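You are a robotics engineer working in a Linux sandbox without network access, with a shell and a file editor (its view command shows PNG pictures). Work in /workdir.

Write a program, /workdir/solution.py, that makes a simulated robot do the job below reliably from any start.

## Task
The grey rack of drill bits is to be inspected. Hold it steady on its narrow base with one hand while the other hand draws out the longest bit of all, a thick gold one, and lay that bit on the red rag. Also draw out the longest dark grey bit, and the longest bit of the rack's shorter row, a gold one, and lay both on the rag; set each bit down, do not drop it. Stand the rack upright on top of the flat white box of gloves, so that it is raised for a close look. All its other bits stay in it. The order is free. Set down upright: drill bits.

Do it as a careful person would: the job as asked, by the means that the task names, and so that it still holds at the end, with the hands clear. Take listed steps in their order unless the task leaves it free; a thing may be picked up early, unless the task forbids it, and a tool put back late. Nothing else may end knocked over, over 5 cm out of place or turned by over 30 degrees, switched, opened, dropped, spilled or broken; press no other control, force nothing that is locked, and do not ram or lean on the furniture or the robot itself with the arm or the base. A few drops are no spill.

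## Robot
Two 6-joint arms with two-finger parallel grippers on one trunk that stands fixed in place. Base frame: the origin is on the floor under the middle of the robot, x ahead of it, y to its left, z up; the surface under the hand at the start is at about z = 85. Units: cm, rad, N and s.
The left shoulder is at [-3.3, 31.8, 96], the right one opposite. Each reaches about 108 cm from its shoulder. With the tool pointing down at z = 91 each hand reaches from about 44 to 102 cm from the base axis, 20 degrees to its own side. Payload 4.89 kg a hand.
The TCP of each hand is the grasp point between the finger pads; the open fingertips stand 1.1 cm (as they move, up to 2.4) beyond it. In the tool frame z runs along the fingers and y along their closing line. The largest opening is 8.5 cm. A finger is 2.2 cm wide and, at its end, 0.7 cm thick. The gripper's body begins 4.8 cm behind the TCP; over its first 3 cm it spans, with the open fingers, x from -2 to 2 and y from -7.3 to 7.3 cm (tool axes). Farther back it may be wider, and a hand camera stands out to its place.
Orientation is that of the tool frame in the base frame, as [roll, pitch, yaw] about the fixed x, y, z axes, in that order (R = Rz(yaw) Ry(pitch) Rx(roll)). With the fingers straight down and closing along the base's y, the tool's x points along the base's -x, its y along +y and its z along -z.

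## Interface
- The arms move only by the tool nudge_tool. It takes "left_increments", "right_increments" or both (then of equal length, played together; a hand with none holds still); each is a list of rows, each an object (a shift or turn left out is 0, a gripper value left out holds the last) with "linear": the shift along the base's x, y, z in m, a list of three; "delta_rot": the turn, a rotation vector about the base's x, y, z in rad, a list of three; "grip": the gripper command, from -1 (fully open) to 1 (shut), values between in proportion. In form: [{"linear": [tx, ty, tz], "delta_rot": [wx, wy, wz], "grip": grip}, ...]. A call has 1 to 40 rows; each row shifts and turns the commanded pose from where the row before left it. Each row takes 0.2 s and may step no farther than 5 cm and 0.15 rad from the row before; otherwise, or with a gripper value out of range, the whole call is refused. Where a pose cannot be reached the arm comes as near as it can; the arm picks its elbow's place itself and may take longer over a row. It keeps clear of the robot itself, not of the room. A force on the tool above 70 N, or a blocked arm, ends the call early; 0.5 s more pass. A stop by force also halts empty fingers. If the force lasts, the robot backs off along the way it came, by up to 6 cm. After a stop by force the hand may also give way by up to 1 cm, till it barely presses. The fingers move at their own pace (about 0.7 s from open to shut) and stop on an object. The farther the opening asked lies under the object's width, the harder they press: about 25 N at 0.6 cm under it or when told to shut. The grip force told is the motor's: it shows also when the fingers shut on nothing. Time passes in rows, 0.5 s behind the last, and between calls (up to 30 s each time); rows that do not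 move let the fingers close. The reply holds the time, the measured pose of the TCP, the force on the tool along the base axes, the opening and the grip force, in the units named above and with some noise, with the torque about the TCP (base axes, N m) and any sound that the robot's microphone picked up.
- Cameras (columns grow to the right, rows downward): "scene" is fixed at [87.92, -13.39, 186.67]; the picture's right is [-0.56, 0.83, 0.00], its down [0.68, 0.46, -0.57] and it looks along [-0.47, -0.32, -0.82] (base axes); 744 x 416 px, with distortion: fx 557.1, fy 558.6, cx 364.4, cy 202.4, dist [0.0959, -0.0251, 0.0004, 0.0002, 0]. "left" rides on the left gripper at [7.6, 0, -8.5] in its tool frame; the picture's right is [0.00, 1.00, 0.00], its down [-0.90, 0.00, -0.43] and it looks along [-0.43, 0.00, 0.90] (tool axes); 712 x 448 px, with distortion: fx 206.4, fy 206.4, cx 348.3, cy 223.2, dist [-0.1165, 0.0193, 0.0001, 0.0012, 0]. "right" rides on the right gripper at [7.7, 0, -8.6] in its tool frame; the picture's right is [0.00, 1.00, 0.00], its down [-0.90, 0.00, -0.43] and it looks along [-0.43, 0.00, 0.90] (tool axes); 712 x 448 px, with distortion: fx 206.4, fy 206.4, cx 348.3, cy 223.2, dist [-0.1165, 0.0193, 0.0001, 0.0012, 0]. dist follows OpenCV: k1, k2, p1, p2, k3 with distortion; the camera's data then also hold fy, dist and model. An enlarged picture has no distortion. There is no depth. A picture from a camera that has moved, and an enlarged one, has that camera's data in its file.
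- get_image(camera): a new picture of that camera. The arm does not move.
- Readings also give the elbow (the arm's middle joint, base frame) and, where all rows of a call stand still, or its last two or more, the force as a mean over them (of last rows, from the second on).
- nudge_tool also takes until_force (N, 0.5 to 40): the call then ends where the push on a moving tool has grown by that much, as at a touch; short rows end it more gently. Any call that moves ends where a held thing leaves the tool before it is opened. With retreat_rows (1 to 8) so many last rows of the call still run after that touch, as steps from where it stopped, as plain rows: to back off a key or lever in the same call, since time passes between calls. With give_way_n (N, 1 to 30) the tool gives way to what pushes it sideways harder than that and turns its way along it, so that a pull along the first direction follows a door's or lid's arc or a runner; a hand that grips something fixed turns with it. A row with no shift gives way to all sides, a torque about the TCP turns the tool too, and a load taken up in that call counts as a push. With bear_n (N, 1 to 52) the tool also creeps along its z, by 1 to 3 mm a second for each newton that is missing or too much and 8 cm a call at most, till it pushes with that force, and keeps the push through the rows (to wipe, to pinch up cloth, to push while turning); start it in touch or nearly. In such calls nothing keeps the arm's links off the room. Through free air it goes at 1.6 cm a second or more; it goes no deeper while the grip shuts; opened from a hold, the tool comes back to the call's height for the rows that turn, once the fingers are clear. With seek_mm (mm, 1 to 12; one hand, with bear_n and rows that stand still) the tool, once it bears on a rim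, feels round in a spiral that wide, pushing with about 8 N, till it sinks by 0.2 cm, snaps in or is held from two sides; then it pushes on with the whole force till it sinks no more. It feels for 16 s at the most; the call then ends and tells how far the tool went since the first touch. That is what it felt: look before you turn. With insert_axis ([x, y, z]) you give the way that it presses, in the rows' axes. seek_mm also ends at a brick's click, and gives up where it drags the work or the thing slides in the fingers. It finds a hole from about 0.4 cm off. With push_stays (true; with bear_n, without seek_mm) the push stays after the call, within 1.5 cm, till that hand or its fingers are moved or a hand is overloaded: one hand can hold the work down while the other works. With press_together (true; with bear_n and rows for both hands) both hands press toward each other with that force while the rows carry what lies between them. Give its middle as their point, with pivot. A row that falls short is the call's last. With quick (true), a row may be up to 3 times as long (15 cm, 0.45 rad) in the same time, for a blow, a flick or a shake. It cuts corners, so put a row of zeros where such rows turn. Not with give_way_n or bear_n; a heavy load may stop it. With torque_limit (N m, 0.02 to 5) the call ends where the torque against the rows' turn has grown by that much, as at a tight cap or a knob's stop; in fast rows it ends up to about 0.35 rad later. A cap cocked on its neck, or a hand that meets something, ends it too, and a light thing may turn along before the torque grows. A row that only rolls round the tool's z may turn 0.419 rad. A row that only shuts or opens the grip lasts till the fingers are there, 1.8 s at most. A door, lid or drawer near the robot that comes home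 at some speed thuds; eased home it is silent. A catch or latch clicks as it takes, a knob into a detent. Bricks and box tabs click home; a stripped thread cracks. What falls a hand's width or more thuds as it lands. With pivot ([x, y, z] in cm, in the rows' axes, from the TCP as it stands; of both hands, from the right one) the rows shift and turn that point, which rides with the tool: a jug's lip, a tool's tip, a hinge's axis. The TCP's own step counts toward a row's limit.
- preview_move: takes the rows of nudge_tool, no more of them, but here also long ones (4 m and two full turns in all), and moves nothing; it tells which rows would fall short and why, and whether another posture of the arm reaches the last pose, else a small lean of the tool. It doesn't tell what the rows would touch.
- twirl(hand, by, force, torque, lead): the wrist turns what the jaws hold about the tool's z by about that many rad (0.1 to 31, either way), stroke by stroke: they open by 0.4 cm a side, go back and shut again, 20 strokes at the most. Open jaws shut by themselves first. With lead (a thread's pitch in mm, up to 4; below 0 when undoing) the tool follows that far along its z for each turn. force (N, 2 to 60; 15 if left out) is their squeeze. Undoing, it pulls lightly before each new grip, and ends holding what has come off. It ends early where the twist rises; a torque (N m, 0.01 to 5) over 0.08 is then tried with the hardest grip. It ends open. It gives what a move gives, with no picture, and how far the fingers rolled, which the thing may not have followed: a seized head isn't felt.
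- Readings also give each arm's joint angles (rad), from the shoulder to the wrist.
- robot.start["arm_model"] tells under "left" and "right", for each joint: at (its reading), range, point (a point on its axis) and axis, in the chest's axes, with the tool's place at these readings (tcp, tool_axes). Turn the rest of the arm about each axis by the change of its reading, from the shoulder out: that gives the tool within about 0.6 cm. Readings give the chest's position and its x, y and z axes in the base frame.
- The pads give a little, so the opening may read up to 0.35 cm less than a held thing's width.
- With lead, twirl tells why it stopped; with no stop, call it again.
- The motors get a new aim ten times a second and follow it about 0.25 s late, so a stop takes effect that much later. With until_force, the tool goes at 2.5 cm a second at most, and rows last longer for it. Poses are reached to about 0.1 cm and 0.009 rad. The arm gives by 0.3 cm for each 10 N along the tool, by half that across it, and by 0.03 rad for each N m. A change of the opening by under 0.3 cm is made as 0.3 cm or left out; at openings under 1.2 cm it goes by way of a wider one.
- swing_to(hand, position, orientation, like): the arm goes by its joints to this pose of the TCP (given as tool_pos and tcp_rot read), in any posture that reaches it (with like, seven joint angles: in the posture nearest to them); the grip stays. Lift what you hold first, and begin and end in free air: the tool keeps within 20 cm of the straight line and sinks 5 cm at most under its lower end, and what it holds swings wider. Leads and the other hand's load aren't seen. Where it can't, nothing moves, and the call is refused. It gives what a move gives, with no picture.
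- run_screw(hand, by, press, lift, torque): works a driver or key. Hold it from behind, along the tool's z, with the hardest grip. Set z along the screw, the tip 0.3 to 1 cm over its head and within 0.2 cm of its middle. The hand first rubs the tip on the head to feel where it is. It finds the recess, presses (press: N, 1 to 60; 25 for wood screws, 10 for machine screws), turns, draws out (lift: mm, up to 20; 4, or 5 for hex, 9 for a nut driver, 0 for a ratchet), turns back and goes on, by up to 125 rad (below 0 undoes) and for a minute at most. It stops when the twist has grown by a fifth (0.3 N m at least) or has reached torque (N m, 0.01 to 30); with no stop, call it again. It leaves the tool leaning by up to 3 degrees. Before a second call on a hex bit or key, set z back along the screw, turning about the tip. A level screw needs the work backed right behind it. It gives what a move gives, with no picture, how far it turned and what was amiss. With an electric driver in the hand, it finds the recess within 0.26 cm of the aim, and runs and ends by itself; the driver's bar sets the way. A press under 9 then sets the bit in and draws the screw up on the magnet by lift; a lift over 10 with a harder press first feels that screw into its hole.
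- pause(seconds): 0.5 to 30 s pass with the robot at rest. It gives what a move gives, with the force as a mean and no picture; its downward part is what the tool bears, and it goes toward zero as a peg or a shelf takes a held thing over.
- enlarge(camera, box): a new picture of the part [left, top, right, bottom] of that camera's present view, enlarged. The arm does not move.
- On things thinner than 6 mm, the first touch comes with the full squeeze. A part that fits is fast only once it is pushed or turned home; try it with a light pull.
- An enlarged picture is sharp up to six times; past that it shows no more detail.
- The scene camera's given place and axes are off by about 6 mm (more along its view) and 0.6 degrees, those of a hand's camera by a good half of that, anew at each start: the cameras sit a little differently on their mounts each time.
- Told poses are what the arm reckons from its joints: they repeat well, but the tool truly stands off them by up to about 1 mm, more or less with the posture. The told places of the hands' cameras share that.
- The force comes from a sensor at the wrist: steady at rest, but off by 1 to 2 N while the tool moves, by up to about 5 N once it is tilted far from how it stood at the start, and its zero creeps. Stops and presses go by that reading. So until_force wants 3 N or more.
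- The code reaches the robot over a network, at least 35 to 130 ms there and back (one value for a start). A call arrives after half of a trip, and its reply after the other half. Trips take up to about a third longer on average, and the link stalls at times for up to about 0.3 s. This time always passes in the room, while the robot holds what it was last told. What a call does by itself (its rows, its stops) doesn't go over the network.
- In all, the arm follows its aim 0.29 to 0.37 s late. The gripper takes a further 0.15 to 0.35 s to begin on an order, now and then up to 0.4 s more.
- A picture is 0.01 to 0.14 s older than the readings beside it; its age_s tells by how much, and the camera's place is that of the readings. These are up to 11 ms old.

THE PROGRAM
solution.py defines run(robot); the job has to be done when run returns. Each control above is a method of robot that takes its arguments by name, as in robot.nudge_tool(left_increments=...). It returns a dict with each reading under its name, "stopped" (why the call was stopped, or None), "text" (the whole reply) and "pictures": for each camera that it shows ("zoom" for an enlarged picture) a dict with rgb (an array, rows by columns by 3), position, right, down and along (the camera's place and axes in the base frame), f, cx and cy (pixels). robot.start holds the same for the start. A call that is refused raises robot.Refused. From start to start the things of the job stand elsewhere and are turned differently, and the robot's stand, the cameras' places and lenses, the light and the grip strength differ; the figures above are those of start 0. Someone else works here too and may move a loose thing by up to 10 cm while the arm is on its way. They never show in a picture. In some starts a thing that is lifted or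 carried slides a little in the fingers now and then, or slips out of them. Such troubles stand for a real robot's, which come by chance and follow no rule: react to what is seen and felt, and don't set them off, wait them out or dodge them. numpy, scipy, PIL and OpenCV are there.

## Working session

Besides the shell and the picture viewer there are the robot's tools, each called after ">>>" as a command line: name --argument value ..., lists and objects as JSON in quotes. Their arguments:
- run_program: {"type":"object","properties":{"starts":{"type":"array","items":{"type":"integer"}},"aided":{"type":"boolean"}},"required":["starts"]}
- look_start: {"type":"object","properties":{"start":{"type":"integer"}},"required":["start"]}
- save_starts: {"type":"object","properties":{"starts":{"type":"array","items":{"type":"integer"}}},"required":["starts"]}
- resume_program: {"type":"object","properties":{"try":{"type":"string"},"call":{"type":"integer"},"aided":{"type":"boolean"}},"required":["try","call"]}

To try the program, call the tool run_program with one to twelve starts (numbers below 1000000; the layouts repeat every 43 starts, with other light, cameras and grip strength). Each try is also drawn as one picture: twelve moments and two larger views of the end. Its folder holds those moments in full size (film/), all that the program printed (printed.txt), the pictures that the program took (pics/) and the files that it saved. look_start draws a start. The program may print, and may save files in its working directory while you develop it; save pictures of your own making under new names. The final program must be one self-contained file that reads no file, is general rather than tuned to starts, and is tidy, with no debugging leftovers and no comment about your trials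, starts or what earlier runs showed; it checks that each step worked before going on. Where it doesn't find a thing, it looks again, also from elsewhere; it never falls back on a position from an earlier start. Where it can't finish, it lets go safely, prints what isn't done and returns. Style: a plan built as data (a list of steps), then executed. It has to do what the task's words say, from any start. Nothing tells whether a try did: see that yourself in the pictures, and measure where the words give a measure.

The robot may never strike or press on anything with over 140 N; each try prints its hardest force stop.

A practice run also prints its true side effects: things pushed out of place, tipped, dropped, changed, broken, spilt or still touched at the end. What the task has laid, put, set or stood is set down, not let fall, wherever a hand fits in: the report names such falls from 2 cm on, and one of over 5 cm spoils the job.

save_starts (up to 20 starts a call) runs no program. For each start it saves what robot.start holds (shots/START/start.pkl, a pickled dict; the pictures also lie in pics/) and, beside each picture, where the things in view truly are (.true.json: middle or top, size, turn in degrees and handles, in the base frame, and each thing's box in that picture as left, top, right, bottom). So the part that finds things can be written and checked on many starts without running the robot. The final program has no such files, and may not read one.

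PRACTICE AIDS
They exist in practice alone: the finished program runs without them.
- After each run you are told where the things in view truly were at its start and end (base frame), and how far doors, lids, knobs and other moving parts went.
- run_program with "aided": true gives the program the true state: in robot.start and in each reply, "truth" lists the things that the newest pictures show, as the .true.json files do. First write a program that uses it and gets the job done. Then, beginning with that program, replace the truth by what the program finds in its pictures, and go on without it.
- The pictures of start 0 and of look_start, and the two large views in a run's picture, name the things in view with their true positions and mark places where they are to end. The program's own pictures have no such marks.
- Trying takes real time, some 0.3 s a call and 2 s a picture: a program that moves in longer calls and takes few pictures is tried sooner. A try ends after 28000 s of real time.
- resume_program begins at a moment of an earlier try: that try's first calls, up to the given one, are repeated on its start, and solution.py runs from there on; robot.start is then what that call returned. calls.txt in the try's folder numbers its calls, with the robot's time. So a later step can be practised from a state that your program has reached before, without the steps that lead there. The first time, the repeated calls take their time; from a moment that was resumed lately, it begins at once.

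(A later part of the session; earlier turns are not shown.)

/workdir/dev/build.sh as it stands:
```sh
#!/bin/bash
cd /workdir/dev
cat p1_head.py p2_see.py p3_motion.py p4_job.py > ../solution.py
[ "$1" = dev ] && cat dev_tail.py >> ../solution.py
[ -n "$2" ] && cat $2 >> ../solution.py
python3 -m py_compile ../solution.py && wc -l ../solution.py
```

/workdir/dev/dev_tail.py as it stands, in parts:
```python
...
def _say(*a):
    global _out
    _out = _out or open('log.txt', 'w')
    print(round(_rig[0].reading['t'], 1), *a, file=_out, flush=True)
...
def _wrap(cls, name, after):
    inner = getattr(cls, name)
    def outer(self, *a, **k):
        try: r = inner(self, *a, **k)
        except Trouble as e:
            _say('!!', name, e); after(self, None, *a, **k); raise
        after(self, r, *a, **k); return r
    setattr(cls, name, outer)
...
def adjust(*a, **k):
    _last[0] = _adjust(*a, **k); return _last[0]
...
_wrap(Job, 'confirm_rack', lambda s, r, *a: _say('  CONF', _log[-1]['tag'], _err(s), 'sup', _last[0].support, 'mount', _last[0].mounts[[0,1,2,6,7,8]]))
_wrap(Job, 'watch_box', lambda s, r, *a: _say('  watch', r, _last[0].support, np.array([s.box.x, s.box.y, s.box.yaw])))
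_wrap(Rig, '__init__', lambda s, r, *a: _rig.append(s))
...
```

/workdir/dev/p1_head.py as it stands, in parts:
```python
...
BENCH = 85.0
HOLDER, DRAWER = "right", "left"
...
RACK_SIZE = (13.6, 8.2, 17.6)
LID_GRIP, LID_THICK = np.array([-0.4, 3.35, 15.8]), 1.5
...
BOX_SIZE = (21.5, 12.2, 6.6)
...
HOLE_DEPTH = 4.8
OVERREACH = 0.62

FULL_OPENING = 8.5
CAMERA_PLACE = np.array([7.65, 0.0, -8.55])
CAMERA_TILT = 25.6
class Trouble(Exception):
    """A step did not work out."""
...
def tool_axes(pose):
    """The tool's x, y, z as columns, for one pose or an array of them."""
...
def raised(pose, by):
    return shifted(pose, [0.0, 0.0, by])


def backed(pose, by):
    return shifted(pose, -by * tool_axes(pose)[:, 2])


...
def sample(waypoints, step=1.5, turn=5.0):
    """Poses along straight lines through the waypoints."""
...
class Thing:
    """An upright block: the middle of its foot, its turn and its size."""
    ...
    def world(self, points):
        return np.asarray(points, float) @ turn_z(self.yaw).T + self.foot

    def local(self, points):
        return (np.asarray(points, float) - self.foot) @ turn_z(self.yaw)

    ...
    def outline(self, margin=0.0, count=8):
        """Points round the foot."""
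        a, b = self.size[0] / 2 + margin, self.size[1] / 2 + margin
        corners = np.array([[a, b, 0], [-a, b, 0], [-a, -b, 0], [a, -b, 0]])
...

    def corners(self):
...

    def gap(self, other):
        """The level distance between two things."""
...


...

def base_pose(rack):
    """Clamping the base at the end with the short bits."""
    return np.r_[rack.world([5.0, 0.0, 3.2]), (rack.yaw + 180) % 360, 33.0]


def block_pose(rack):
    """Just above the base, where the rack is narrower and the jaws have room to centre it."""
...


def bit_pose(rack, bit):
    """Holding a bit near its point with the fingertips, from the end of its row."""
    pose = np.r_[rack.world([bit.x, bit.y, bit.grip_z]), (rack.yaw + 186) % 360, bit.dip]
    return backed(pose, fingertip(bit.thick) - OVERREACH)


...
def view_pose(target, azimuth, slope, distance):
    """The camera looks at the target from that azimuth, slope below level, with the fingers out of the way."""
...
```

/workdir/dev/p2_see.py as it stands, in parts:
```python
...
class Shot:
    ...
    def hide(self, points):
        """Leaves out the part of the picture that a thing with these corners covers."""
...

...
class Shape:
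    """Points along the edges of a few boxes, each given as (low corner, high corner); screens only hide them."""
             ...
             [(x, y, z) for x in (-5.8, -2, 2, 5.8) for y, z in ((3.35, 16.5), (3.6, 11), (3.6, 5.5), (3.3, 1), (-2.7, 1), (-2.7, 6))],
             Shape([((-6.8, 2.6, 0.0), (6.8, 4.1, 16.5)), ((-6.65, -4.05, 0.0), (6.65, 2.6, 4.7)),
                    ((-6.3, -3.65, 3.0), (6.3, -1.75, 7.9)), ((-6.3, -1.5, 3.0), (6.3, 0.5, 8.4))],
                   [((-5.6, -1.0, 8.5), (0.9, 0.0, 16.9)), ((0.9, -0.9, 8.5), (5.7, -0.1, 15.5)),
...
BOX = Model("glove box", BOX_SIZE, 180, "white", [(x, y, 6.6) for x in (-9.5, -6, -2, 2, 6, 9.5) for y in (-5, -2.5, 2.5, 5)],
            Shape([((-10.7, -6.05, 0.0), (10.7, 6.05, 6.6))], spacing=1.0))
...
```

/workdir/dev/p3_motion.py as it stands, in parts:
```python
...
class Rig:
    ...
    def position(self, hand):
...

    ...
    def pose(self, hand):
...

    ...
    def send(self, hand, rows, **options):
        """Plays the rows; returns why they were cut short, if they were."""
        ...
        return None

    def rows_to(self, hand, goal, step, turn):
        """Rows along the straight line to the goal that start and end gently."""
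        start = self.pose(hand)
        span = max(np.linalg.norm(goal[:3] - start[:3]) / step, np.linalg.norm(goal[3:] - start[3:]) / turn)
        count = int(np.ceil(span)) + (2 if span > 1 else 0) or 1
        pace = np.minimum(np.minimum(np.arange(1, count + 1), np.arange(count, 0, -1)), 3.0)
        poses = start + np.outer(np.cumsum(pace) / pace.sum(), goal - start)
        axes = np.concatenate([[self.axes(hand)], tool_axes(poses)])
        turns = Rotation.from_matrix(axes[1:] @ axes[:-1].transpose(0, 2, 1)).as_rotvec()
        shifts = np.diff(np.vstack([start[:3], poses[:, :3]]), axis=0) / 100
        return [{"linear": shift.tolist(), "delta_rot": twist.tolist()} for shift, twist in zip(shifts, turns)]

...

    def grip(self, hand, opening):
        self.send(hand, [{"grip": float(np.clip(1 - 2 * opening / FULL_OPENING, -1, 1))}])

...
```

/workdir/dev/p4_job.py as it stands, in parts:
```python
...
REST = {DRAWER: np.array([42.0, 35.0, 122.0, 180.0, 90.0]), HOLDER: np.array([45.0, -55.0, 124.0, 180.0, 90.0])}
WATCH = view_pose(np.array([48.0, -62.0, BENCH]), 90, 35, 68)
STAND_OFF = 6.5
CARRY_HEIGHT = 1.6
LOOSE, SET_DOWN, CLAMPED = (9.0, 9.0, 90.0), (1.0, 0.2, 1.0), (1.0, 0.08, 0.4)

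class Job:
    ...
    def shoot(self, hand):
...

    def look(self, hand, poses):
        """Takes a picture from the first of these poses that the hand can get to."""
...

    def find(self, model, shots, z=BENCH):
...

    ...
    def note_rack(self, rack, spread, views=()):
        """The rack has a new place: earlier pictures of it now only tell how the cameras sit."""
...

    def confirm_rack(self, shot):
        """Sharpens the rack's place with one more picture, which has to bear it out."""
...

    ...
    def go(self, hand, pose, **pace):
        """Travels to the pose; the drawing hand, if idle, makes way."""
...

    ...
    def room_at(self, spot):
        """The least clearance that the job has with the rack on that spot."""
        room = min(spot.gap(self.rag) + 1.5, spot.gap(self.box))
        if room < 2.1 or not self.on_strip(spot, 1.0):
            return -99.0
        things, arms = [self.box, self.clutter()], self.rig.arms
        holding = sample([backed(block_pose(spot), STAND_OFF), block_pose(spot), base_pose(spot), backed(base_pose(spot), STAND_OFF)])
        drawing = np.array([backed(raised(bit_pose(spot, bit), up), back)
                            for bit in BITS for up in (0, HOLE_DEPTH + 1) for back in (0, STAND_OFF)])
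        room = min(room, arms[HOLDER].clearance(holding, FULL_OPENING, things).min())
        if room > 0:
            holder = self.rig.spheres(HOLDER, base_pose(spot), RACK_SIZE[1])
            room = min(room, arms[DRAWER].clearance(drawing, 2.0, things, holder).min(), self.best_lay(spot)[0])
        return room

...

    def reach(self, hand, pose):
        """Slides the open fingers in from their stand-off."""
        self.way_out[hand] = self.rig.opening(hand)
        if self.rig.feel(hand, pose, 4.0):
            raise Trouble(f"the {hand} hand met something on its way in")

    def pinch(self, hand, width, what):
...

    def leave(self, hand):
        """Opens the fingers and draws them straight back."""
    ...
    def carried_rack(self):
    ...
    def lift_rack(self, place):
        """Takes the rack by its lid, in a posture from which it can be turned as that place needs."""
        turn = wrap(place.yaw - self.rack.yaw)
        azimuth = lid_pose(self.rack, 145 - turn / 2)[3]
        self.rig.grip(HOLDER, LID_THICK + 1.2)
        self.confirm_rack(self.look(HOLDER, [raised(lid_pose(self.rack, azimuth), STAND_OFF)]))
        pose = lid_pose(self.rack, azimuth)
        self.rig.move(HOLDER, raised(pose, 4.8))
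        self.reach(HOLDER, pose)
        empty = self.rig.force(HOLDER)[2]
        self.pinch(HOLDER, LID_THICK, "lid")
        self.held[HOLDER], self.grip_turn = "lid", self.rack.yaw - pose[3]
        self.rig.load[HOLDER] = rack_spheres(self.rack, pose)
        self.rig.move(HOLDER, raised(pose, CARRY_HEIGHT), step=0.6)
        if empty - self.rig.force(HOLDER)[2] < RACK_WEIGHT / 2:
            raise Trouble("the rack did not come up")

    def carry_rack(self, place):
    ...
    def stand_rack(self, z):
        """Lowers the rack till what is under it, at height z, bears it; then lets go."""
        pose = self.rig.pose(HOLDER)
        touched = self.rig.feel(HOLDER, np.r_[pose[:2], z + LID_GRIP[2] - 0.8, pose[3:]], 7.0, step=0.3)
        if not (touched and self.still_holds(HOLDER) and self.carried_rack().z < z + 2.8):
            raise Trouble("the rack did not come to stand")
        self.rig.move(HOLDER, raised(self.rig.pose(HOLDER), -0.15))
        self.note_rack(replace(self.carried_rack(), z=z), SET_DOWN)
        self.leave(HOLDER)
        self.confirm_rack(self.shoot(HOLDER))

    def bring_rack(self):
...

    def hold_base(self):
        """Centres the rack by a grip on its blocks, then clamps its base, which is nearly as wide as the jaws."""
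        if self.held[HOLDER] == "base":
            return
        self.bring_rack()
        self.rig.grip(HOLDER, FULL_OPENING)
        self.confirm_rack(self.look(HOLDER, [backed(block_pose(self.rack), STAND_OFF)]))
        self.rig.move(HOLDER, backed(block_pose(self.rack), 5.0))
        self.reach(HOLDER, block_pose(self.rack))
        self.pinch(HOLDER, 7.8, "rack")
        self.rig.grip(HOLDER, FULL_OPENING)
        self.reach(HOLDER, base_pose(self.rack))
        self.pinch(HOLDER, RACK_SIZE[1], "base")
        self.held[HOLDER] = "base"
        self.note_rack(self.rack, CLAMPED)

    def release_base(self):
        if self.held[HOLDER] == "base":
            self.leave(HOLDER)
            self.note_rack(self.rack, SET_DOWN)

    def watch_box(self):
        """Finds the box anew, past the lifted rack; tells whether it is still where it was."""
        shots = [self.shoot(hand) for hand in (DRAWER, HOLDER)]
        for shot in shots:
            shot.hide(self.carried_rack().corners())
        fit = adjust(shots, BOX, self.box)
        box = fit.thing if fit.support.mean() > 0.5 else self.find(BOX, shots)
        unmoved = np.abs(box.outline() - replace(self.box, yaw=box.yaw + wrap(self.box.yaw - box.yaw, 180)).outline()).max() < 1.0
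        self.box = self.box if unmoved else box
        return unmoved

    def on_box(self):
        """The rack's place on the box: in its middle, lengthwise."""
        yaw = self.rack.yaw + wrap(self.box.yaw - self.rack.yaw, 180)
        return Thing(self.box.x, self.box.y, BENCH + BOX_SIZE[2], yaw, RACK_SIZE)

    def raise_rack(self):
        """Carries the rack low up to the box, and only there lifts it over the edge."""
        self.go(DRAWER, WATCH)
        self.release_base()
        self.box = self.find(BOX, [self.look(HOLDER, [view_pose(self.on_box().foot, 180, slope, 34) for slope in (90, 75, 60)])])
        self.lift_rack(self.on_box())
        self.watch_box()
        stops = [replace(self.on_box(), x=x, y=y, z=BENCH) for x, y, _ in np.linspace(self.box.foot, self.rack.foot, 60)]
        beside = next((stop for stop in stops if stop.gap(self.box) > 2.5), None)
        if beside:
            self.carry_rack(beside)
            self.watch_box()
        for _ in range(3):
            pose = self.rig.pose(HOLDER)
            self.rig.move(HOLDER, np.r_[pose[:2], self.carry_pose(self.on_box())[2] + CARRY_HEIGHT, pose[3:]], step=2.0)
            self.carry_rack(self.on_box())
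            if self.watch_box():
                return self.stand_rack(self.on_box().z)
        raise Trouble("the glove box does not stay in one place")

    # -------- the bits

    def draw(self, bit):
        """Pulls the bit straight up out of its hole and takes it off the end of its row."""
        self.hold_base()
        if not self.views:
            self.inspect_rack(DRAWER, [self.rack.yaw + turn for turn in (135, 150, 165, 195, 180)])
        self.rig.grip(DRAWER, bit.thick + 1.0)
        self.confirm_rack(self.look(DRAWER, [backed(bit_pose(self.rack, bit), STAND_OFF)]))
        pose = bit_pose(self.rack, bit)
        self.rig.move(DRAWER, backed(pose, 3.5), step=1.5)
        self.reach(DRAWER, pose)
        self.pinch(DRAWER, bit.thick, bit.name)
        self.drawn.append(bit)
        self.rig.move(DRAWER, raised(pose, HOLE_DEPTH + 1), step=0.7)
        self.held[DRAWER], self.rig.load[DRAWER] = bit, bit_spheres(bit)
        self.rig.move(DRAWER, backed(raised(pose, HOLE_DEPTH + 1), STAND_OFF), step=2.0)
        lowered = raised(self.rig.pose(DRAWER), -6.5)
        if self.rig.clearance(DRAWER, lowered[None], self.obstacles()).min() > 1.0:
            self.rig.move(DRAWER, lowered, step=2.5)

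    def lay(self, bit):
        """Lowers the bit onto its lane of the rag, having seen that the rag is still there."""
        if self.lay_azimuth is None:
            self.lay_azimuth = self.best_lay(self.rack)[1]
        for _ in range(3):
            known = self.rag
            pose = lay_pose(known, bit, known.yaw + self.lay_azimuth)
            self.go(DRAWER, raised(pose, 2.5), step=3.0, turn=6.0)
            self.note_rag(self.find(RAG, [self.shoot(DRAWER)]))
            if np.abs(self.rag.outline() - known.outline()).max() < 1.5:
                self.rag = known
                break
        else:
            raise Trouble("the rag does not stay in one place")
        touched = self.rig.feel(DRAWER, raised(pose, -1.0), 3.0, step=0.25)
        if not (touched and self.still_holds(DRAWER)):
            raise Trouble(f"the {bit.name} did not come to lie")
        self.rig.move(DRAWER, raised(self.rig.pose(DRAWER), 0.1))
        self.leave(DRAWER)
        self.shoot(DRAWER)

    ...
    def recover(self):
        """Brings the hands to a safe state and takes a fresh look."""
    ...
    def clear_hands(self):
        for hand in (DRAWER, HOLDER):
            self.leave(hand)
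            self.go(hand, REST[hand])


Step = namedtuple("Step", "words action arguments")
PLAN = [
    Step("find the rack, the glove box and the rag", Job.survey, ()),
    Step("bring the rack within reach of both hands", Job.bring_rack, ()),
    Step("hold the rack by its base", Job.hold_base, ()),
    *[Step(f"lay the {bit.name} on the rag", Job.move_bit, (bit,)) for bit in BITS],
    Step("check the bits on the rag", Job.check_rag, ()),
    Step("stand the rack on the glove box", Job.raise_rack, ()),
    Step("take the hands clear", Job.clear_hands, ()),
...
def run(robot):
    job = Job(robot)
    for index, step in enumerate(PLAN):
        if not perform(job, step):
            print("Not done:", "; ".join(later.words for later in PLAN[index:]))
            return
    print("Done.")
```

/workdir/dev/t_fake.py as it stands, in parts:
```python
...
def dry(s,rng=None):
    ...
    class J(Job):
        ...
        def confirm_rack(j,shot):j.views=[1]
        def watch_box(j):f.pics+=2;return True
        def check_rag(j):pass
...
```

```bash
cd /workdir/dev; python3 - <<'E'
s=open('p2_see.py').read()
s=s.replace('''Shape([((-6.8, 2.6, 0.0), (6.8, 4.1, 16.5)), ((-6.65, -4.05, 0.0), (6.65, 2.6, 4.7)),
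                    ((-6.3, -3.65, 3.0), (6.3, -1.75, 7.9)), ((-6.3, -1.5, 3.0), (6.3, 0.5, 8.4))],''','''Shape([((-6.72, 2.52, 0.0), (6.72, 4.07, 16.4)), ((-6.6, -3.95, 0.0), (6.6, 3.8, 4.55)),
                    ((-6.28, -3.66, 3.0), (6.28, -1.55, 7.6)), ((-6.28, -1.44, 3.0), (6.28, 0.5, 8.4))],''')
open('p2_see.py','w').write(s)

s=open('p1_head.py').read()
a=s.index('def base_pose');b=s.index('def bit_pose')
s=s[:a]+'''def base_pose(rack, y=0.03, z=3.2):
    """Clamping the base at the end with the short bits."""
    return np.r_[rack.world([5.0, y, z]), (rack.yaw + 180) % 360, 33.0]


def base_way(rack):
    """The base is nearly as wide as the jaws: they come in above it, then down with one finger along the lid."""
    above = base_pose(rack, 0.22, 6.8)
    return [backed(above, STAND_OFF), above, base_pose(rack, -0.14, 6.7), base_pose(rack, -0.14), base_pose(rack)]


'''+s[b:]
s=s.replace("OVERREACH = 0.62\n","OVERREACH = 0.62\nSTAND_OFF = 6.5\nCARRY_HEIGHT = 1.6\n")
open('p1_head.py','w').write(s)

s=open('p3_motion.py').read()
a=s.index('    def rows_to(');b=s.index('    def grip(')
s=s[:a]+'''    def rows_along(self, hand, waypoints, step, turn):
        """Rows along straight lines through the waypoints, each starting and ending gently."""
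        poses = self.pose(hand)[None]
        for goal in waypoints:
            change = goal - poses[-1]
            span = max(np.linalg.norm(change[:3]) / step, np.linalg.norm(change[3:]) / turn)
            count = int(np.ceil(span)) + 2 if span > 1 else 1
            pace = np.minimum(np.minimum(np.arange(1, count + 1), np.arange(count, 0, -1)), 3.0)
            poses = np.vstack([poses, poses[-1] + np.outer(np.cumsum(pace) / pace.sum(), change)])
        axes = np.concatenate([[self.axes(hand)], tool_axes(poses[1:])])
        turns = Rotation.from_matrix(axes[1:] @ axes[:-1].transpose(0, 2, 1)).as_rotvec()
        shifts = np.diff(poses[:, :3], axis=0) / 100
        return [{"linear": shift.tolist(), "delta_rot": twist.tolist()} for shift, twist in zip(shifts, turns)]

    def move(self, hand, goal, step=4.0, turn=7.0):
        stopped = self.send(hand, self.rows_along(hand, [goal], step, turn) + [{"linear": [0, 0, 0]}])
        if stopped:
            raise Trouble(f"the {hand} hand was stopped: {stopped}")
        miss = self.pose(hand) - goal
        if np.linalg.norm(miss[:3]) > 1.0 or np.abs(miss[3:]).max() > 4:
            raise Trouble(f"the {hand} hand fell short of its aim")

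    def feel(self, hand, waypoints, force, step=0.4):
        """Goes through the waypoints till something pushes back; returns why it stopped, if it did."""
        return self.send(hand, self.rows_along(hand, waypoints, step, 7.0), until_force=force)

'''+s[b:]
open('p3_motion.py','w').write(s)

s=open('p4_job.py').read()
s=s.replace("WATCH = view_pose(np.array([48.0, -62.0, BENCH]), 90, 35, 68)\nSTAND_OFF = 6.5\nCARRY_HEIGHT = 1.6\n","")
s=s.replace("sample([backed(block_pose(spot), STAND_OFF), block_pose(spot), base_pose(spot), backed(base_pose(spot), STAND_OFF)])","sample(base_way(spot) + [backed(base_pose(spot), STAND_OFF)])")
s=s.replace('''    def reach(self, hand, pose):''','''    def reach(self, hand, waypoints, force=4.0):''').replace("self.rig.feel(hand, pose, 4.0)","self.rig.feel(hand, waypoints, force)")
s=s.replace("self.reach(HOLDER, pose)","self.reach(HOLDER, [pose])").replace("self.reach(DRAWER, pose)","self.reach(DRAWER, [pose])")
s=s.replace("np.r_[pose[:2], z + LID_GRIP[2] - 0.8, pose[3:]], 7.0","[np.r_[pose[:2], z + LID_GRIP[2] - 0.8, pose[3:]]], 7.0").replace("self.rig.feel(DRAWER, raised(pose, -1.0), 3.0","self.rig.feel(DRAWER, [raised(pose, -1.0)], 3.0")
a=s.index('    def hold_base');b=s.index('    def on_box')
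s=s[:a]+'''    def hold_base(self):
        if self.held[HOLDER] == "base":
            return
        self.bring_rack()
        self.rig.grip(HOLDER, FULL_OPENING)
        self.confirm_rack(self.look(HOLDER, base_way(self.rack)[:1]))
        way = base_way(self.rack)
        self.rig.move(HOLDER, backed(way[1], 5.0))
        self.reach(HOLDER, way[1:2])
        self.reach(HOLDER, way[2:], force=8.0)
        self.pinch(HOLDER, RACK_SIZE[1], "base")
        self.held[HOLDER] = "base"
        aside = self.rack.local(self.rig.position(HOLDER))[1] - self.rack.local(way[-1][:3])[1]
        self.note_rack(Thing(*self.rack.world([0, aside, 0]), self.rack.yaw, RACK_SIZE), CLAMPED)

    def release_base(self):
        if self.held[HOLDER] == "base":
            self.go(DRAWER, REST[DRAWER])
            self.leave(HOLDER)
            self.note_rack(self.rack, SET_DOWN)

    def confirm_box(self):
        """Looks past the lifted rack at the end of the box, which has to be where it was."""
        shot = self.shoot(HOLDER)
        shot.hide(self.carried_rack().corners())
        fit = adjust([shot], BOX, self.box)
        if fit.support[0] < 0.5 or np.abs(fit.thing.outline() - self.box.outline()).max() > 1.5:
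            raise Trouble("the glove box is not where it was")

'''+s[b:]
a=s.index('    def raise_rack');b=s.index('    # -------- the bits')
s=s[:a]+'''    def raise_rack(self):
        """Carries the rack low up to the box, and only there lifts it over the edge."""
        self.release_base()
        self.box = self.find(BOX, [self.look(HOLDER, [view_pose(self.on_box().foot, 180, slope, 34) for slope in (90, 75, 60)])])
        place = self.on_box()
        self.lift_rack(place)
        stops = [replace(place, x=x, y=y, z=BENCH) for x, y, _ in np.linspace(self.box.foot, self.rack.foot, 60)]
        beside = next((stop for stop in stops if stop.gap(self.box) > 2.5), None)
        if beside:
            self.carry_rack(beside)
        self.rig.move(HOLDER, raised(self.rig.pose(HOLDER), BOX_SIZE[2]), step=2.0)
        self.carry_rack(place)
        self.confirm_box()
        self.stand_rack(place.z)

'''+s[b:]
s=s.replace('''            print("Not done:", "; ".join(later.words for later in PLAN[index:]))
            return
''','''            job.give_up()
            print("Not done:", "; ".join(later.words for later in PLAN[index:-1]))
            return
''')
s=s.replace('''            self.go(hand, REST[hand])


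Step''','''            self.go(hand, REST[hand])

    def give_up(self):
        try:
            self.recover()
            self.clear_hands()
        except Trouble as trouble:
            print(trouble)


Step''')
open('p4_job.py','w').write(s)
s=open('dev_tail.py').read()
s=s.replace("_wrap(Job, 'watch_box', lambda s, r, *a: _say('  watch', r,","_wrap(Job, 'confirm_box', lambda s, r, *a: _say('  watch', np.abs(_last[0].thing.outline()-s.box.outline()).max().round(2),")
open('dev_tail.py','w').write(s)
s=open('t_fake.py').read()
s=s.replace("def watch_box(j):f.pics+=2;return True","def confirm_box(j):f.pics+=1")
open('t_fake.py','w').write(s)
E
OMP_NUM_THREADS=1 timeout 570 python3 t_fake.py 0 2>&1 | grep -E 'FAIL|Error|line' | cut -c1-200; ./build.sh dev
```

```text
1082 ../solution.py
```

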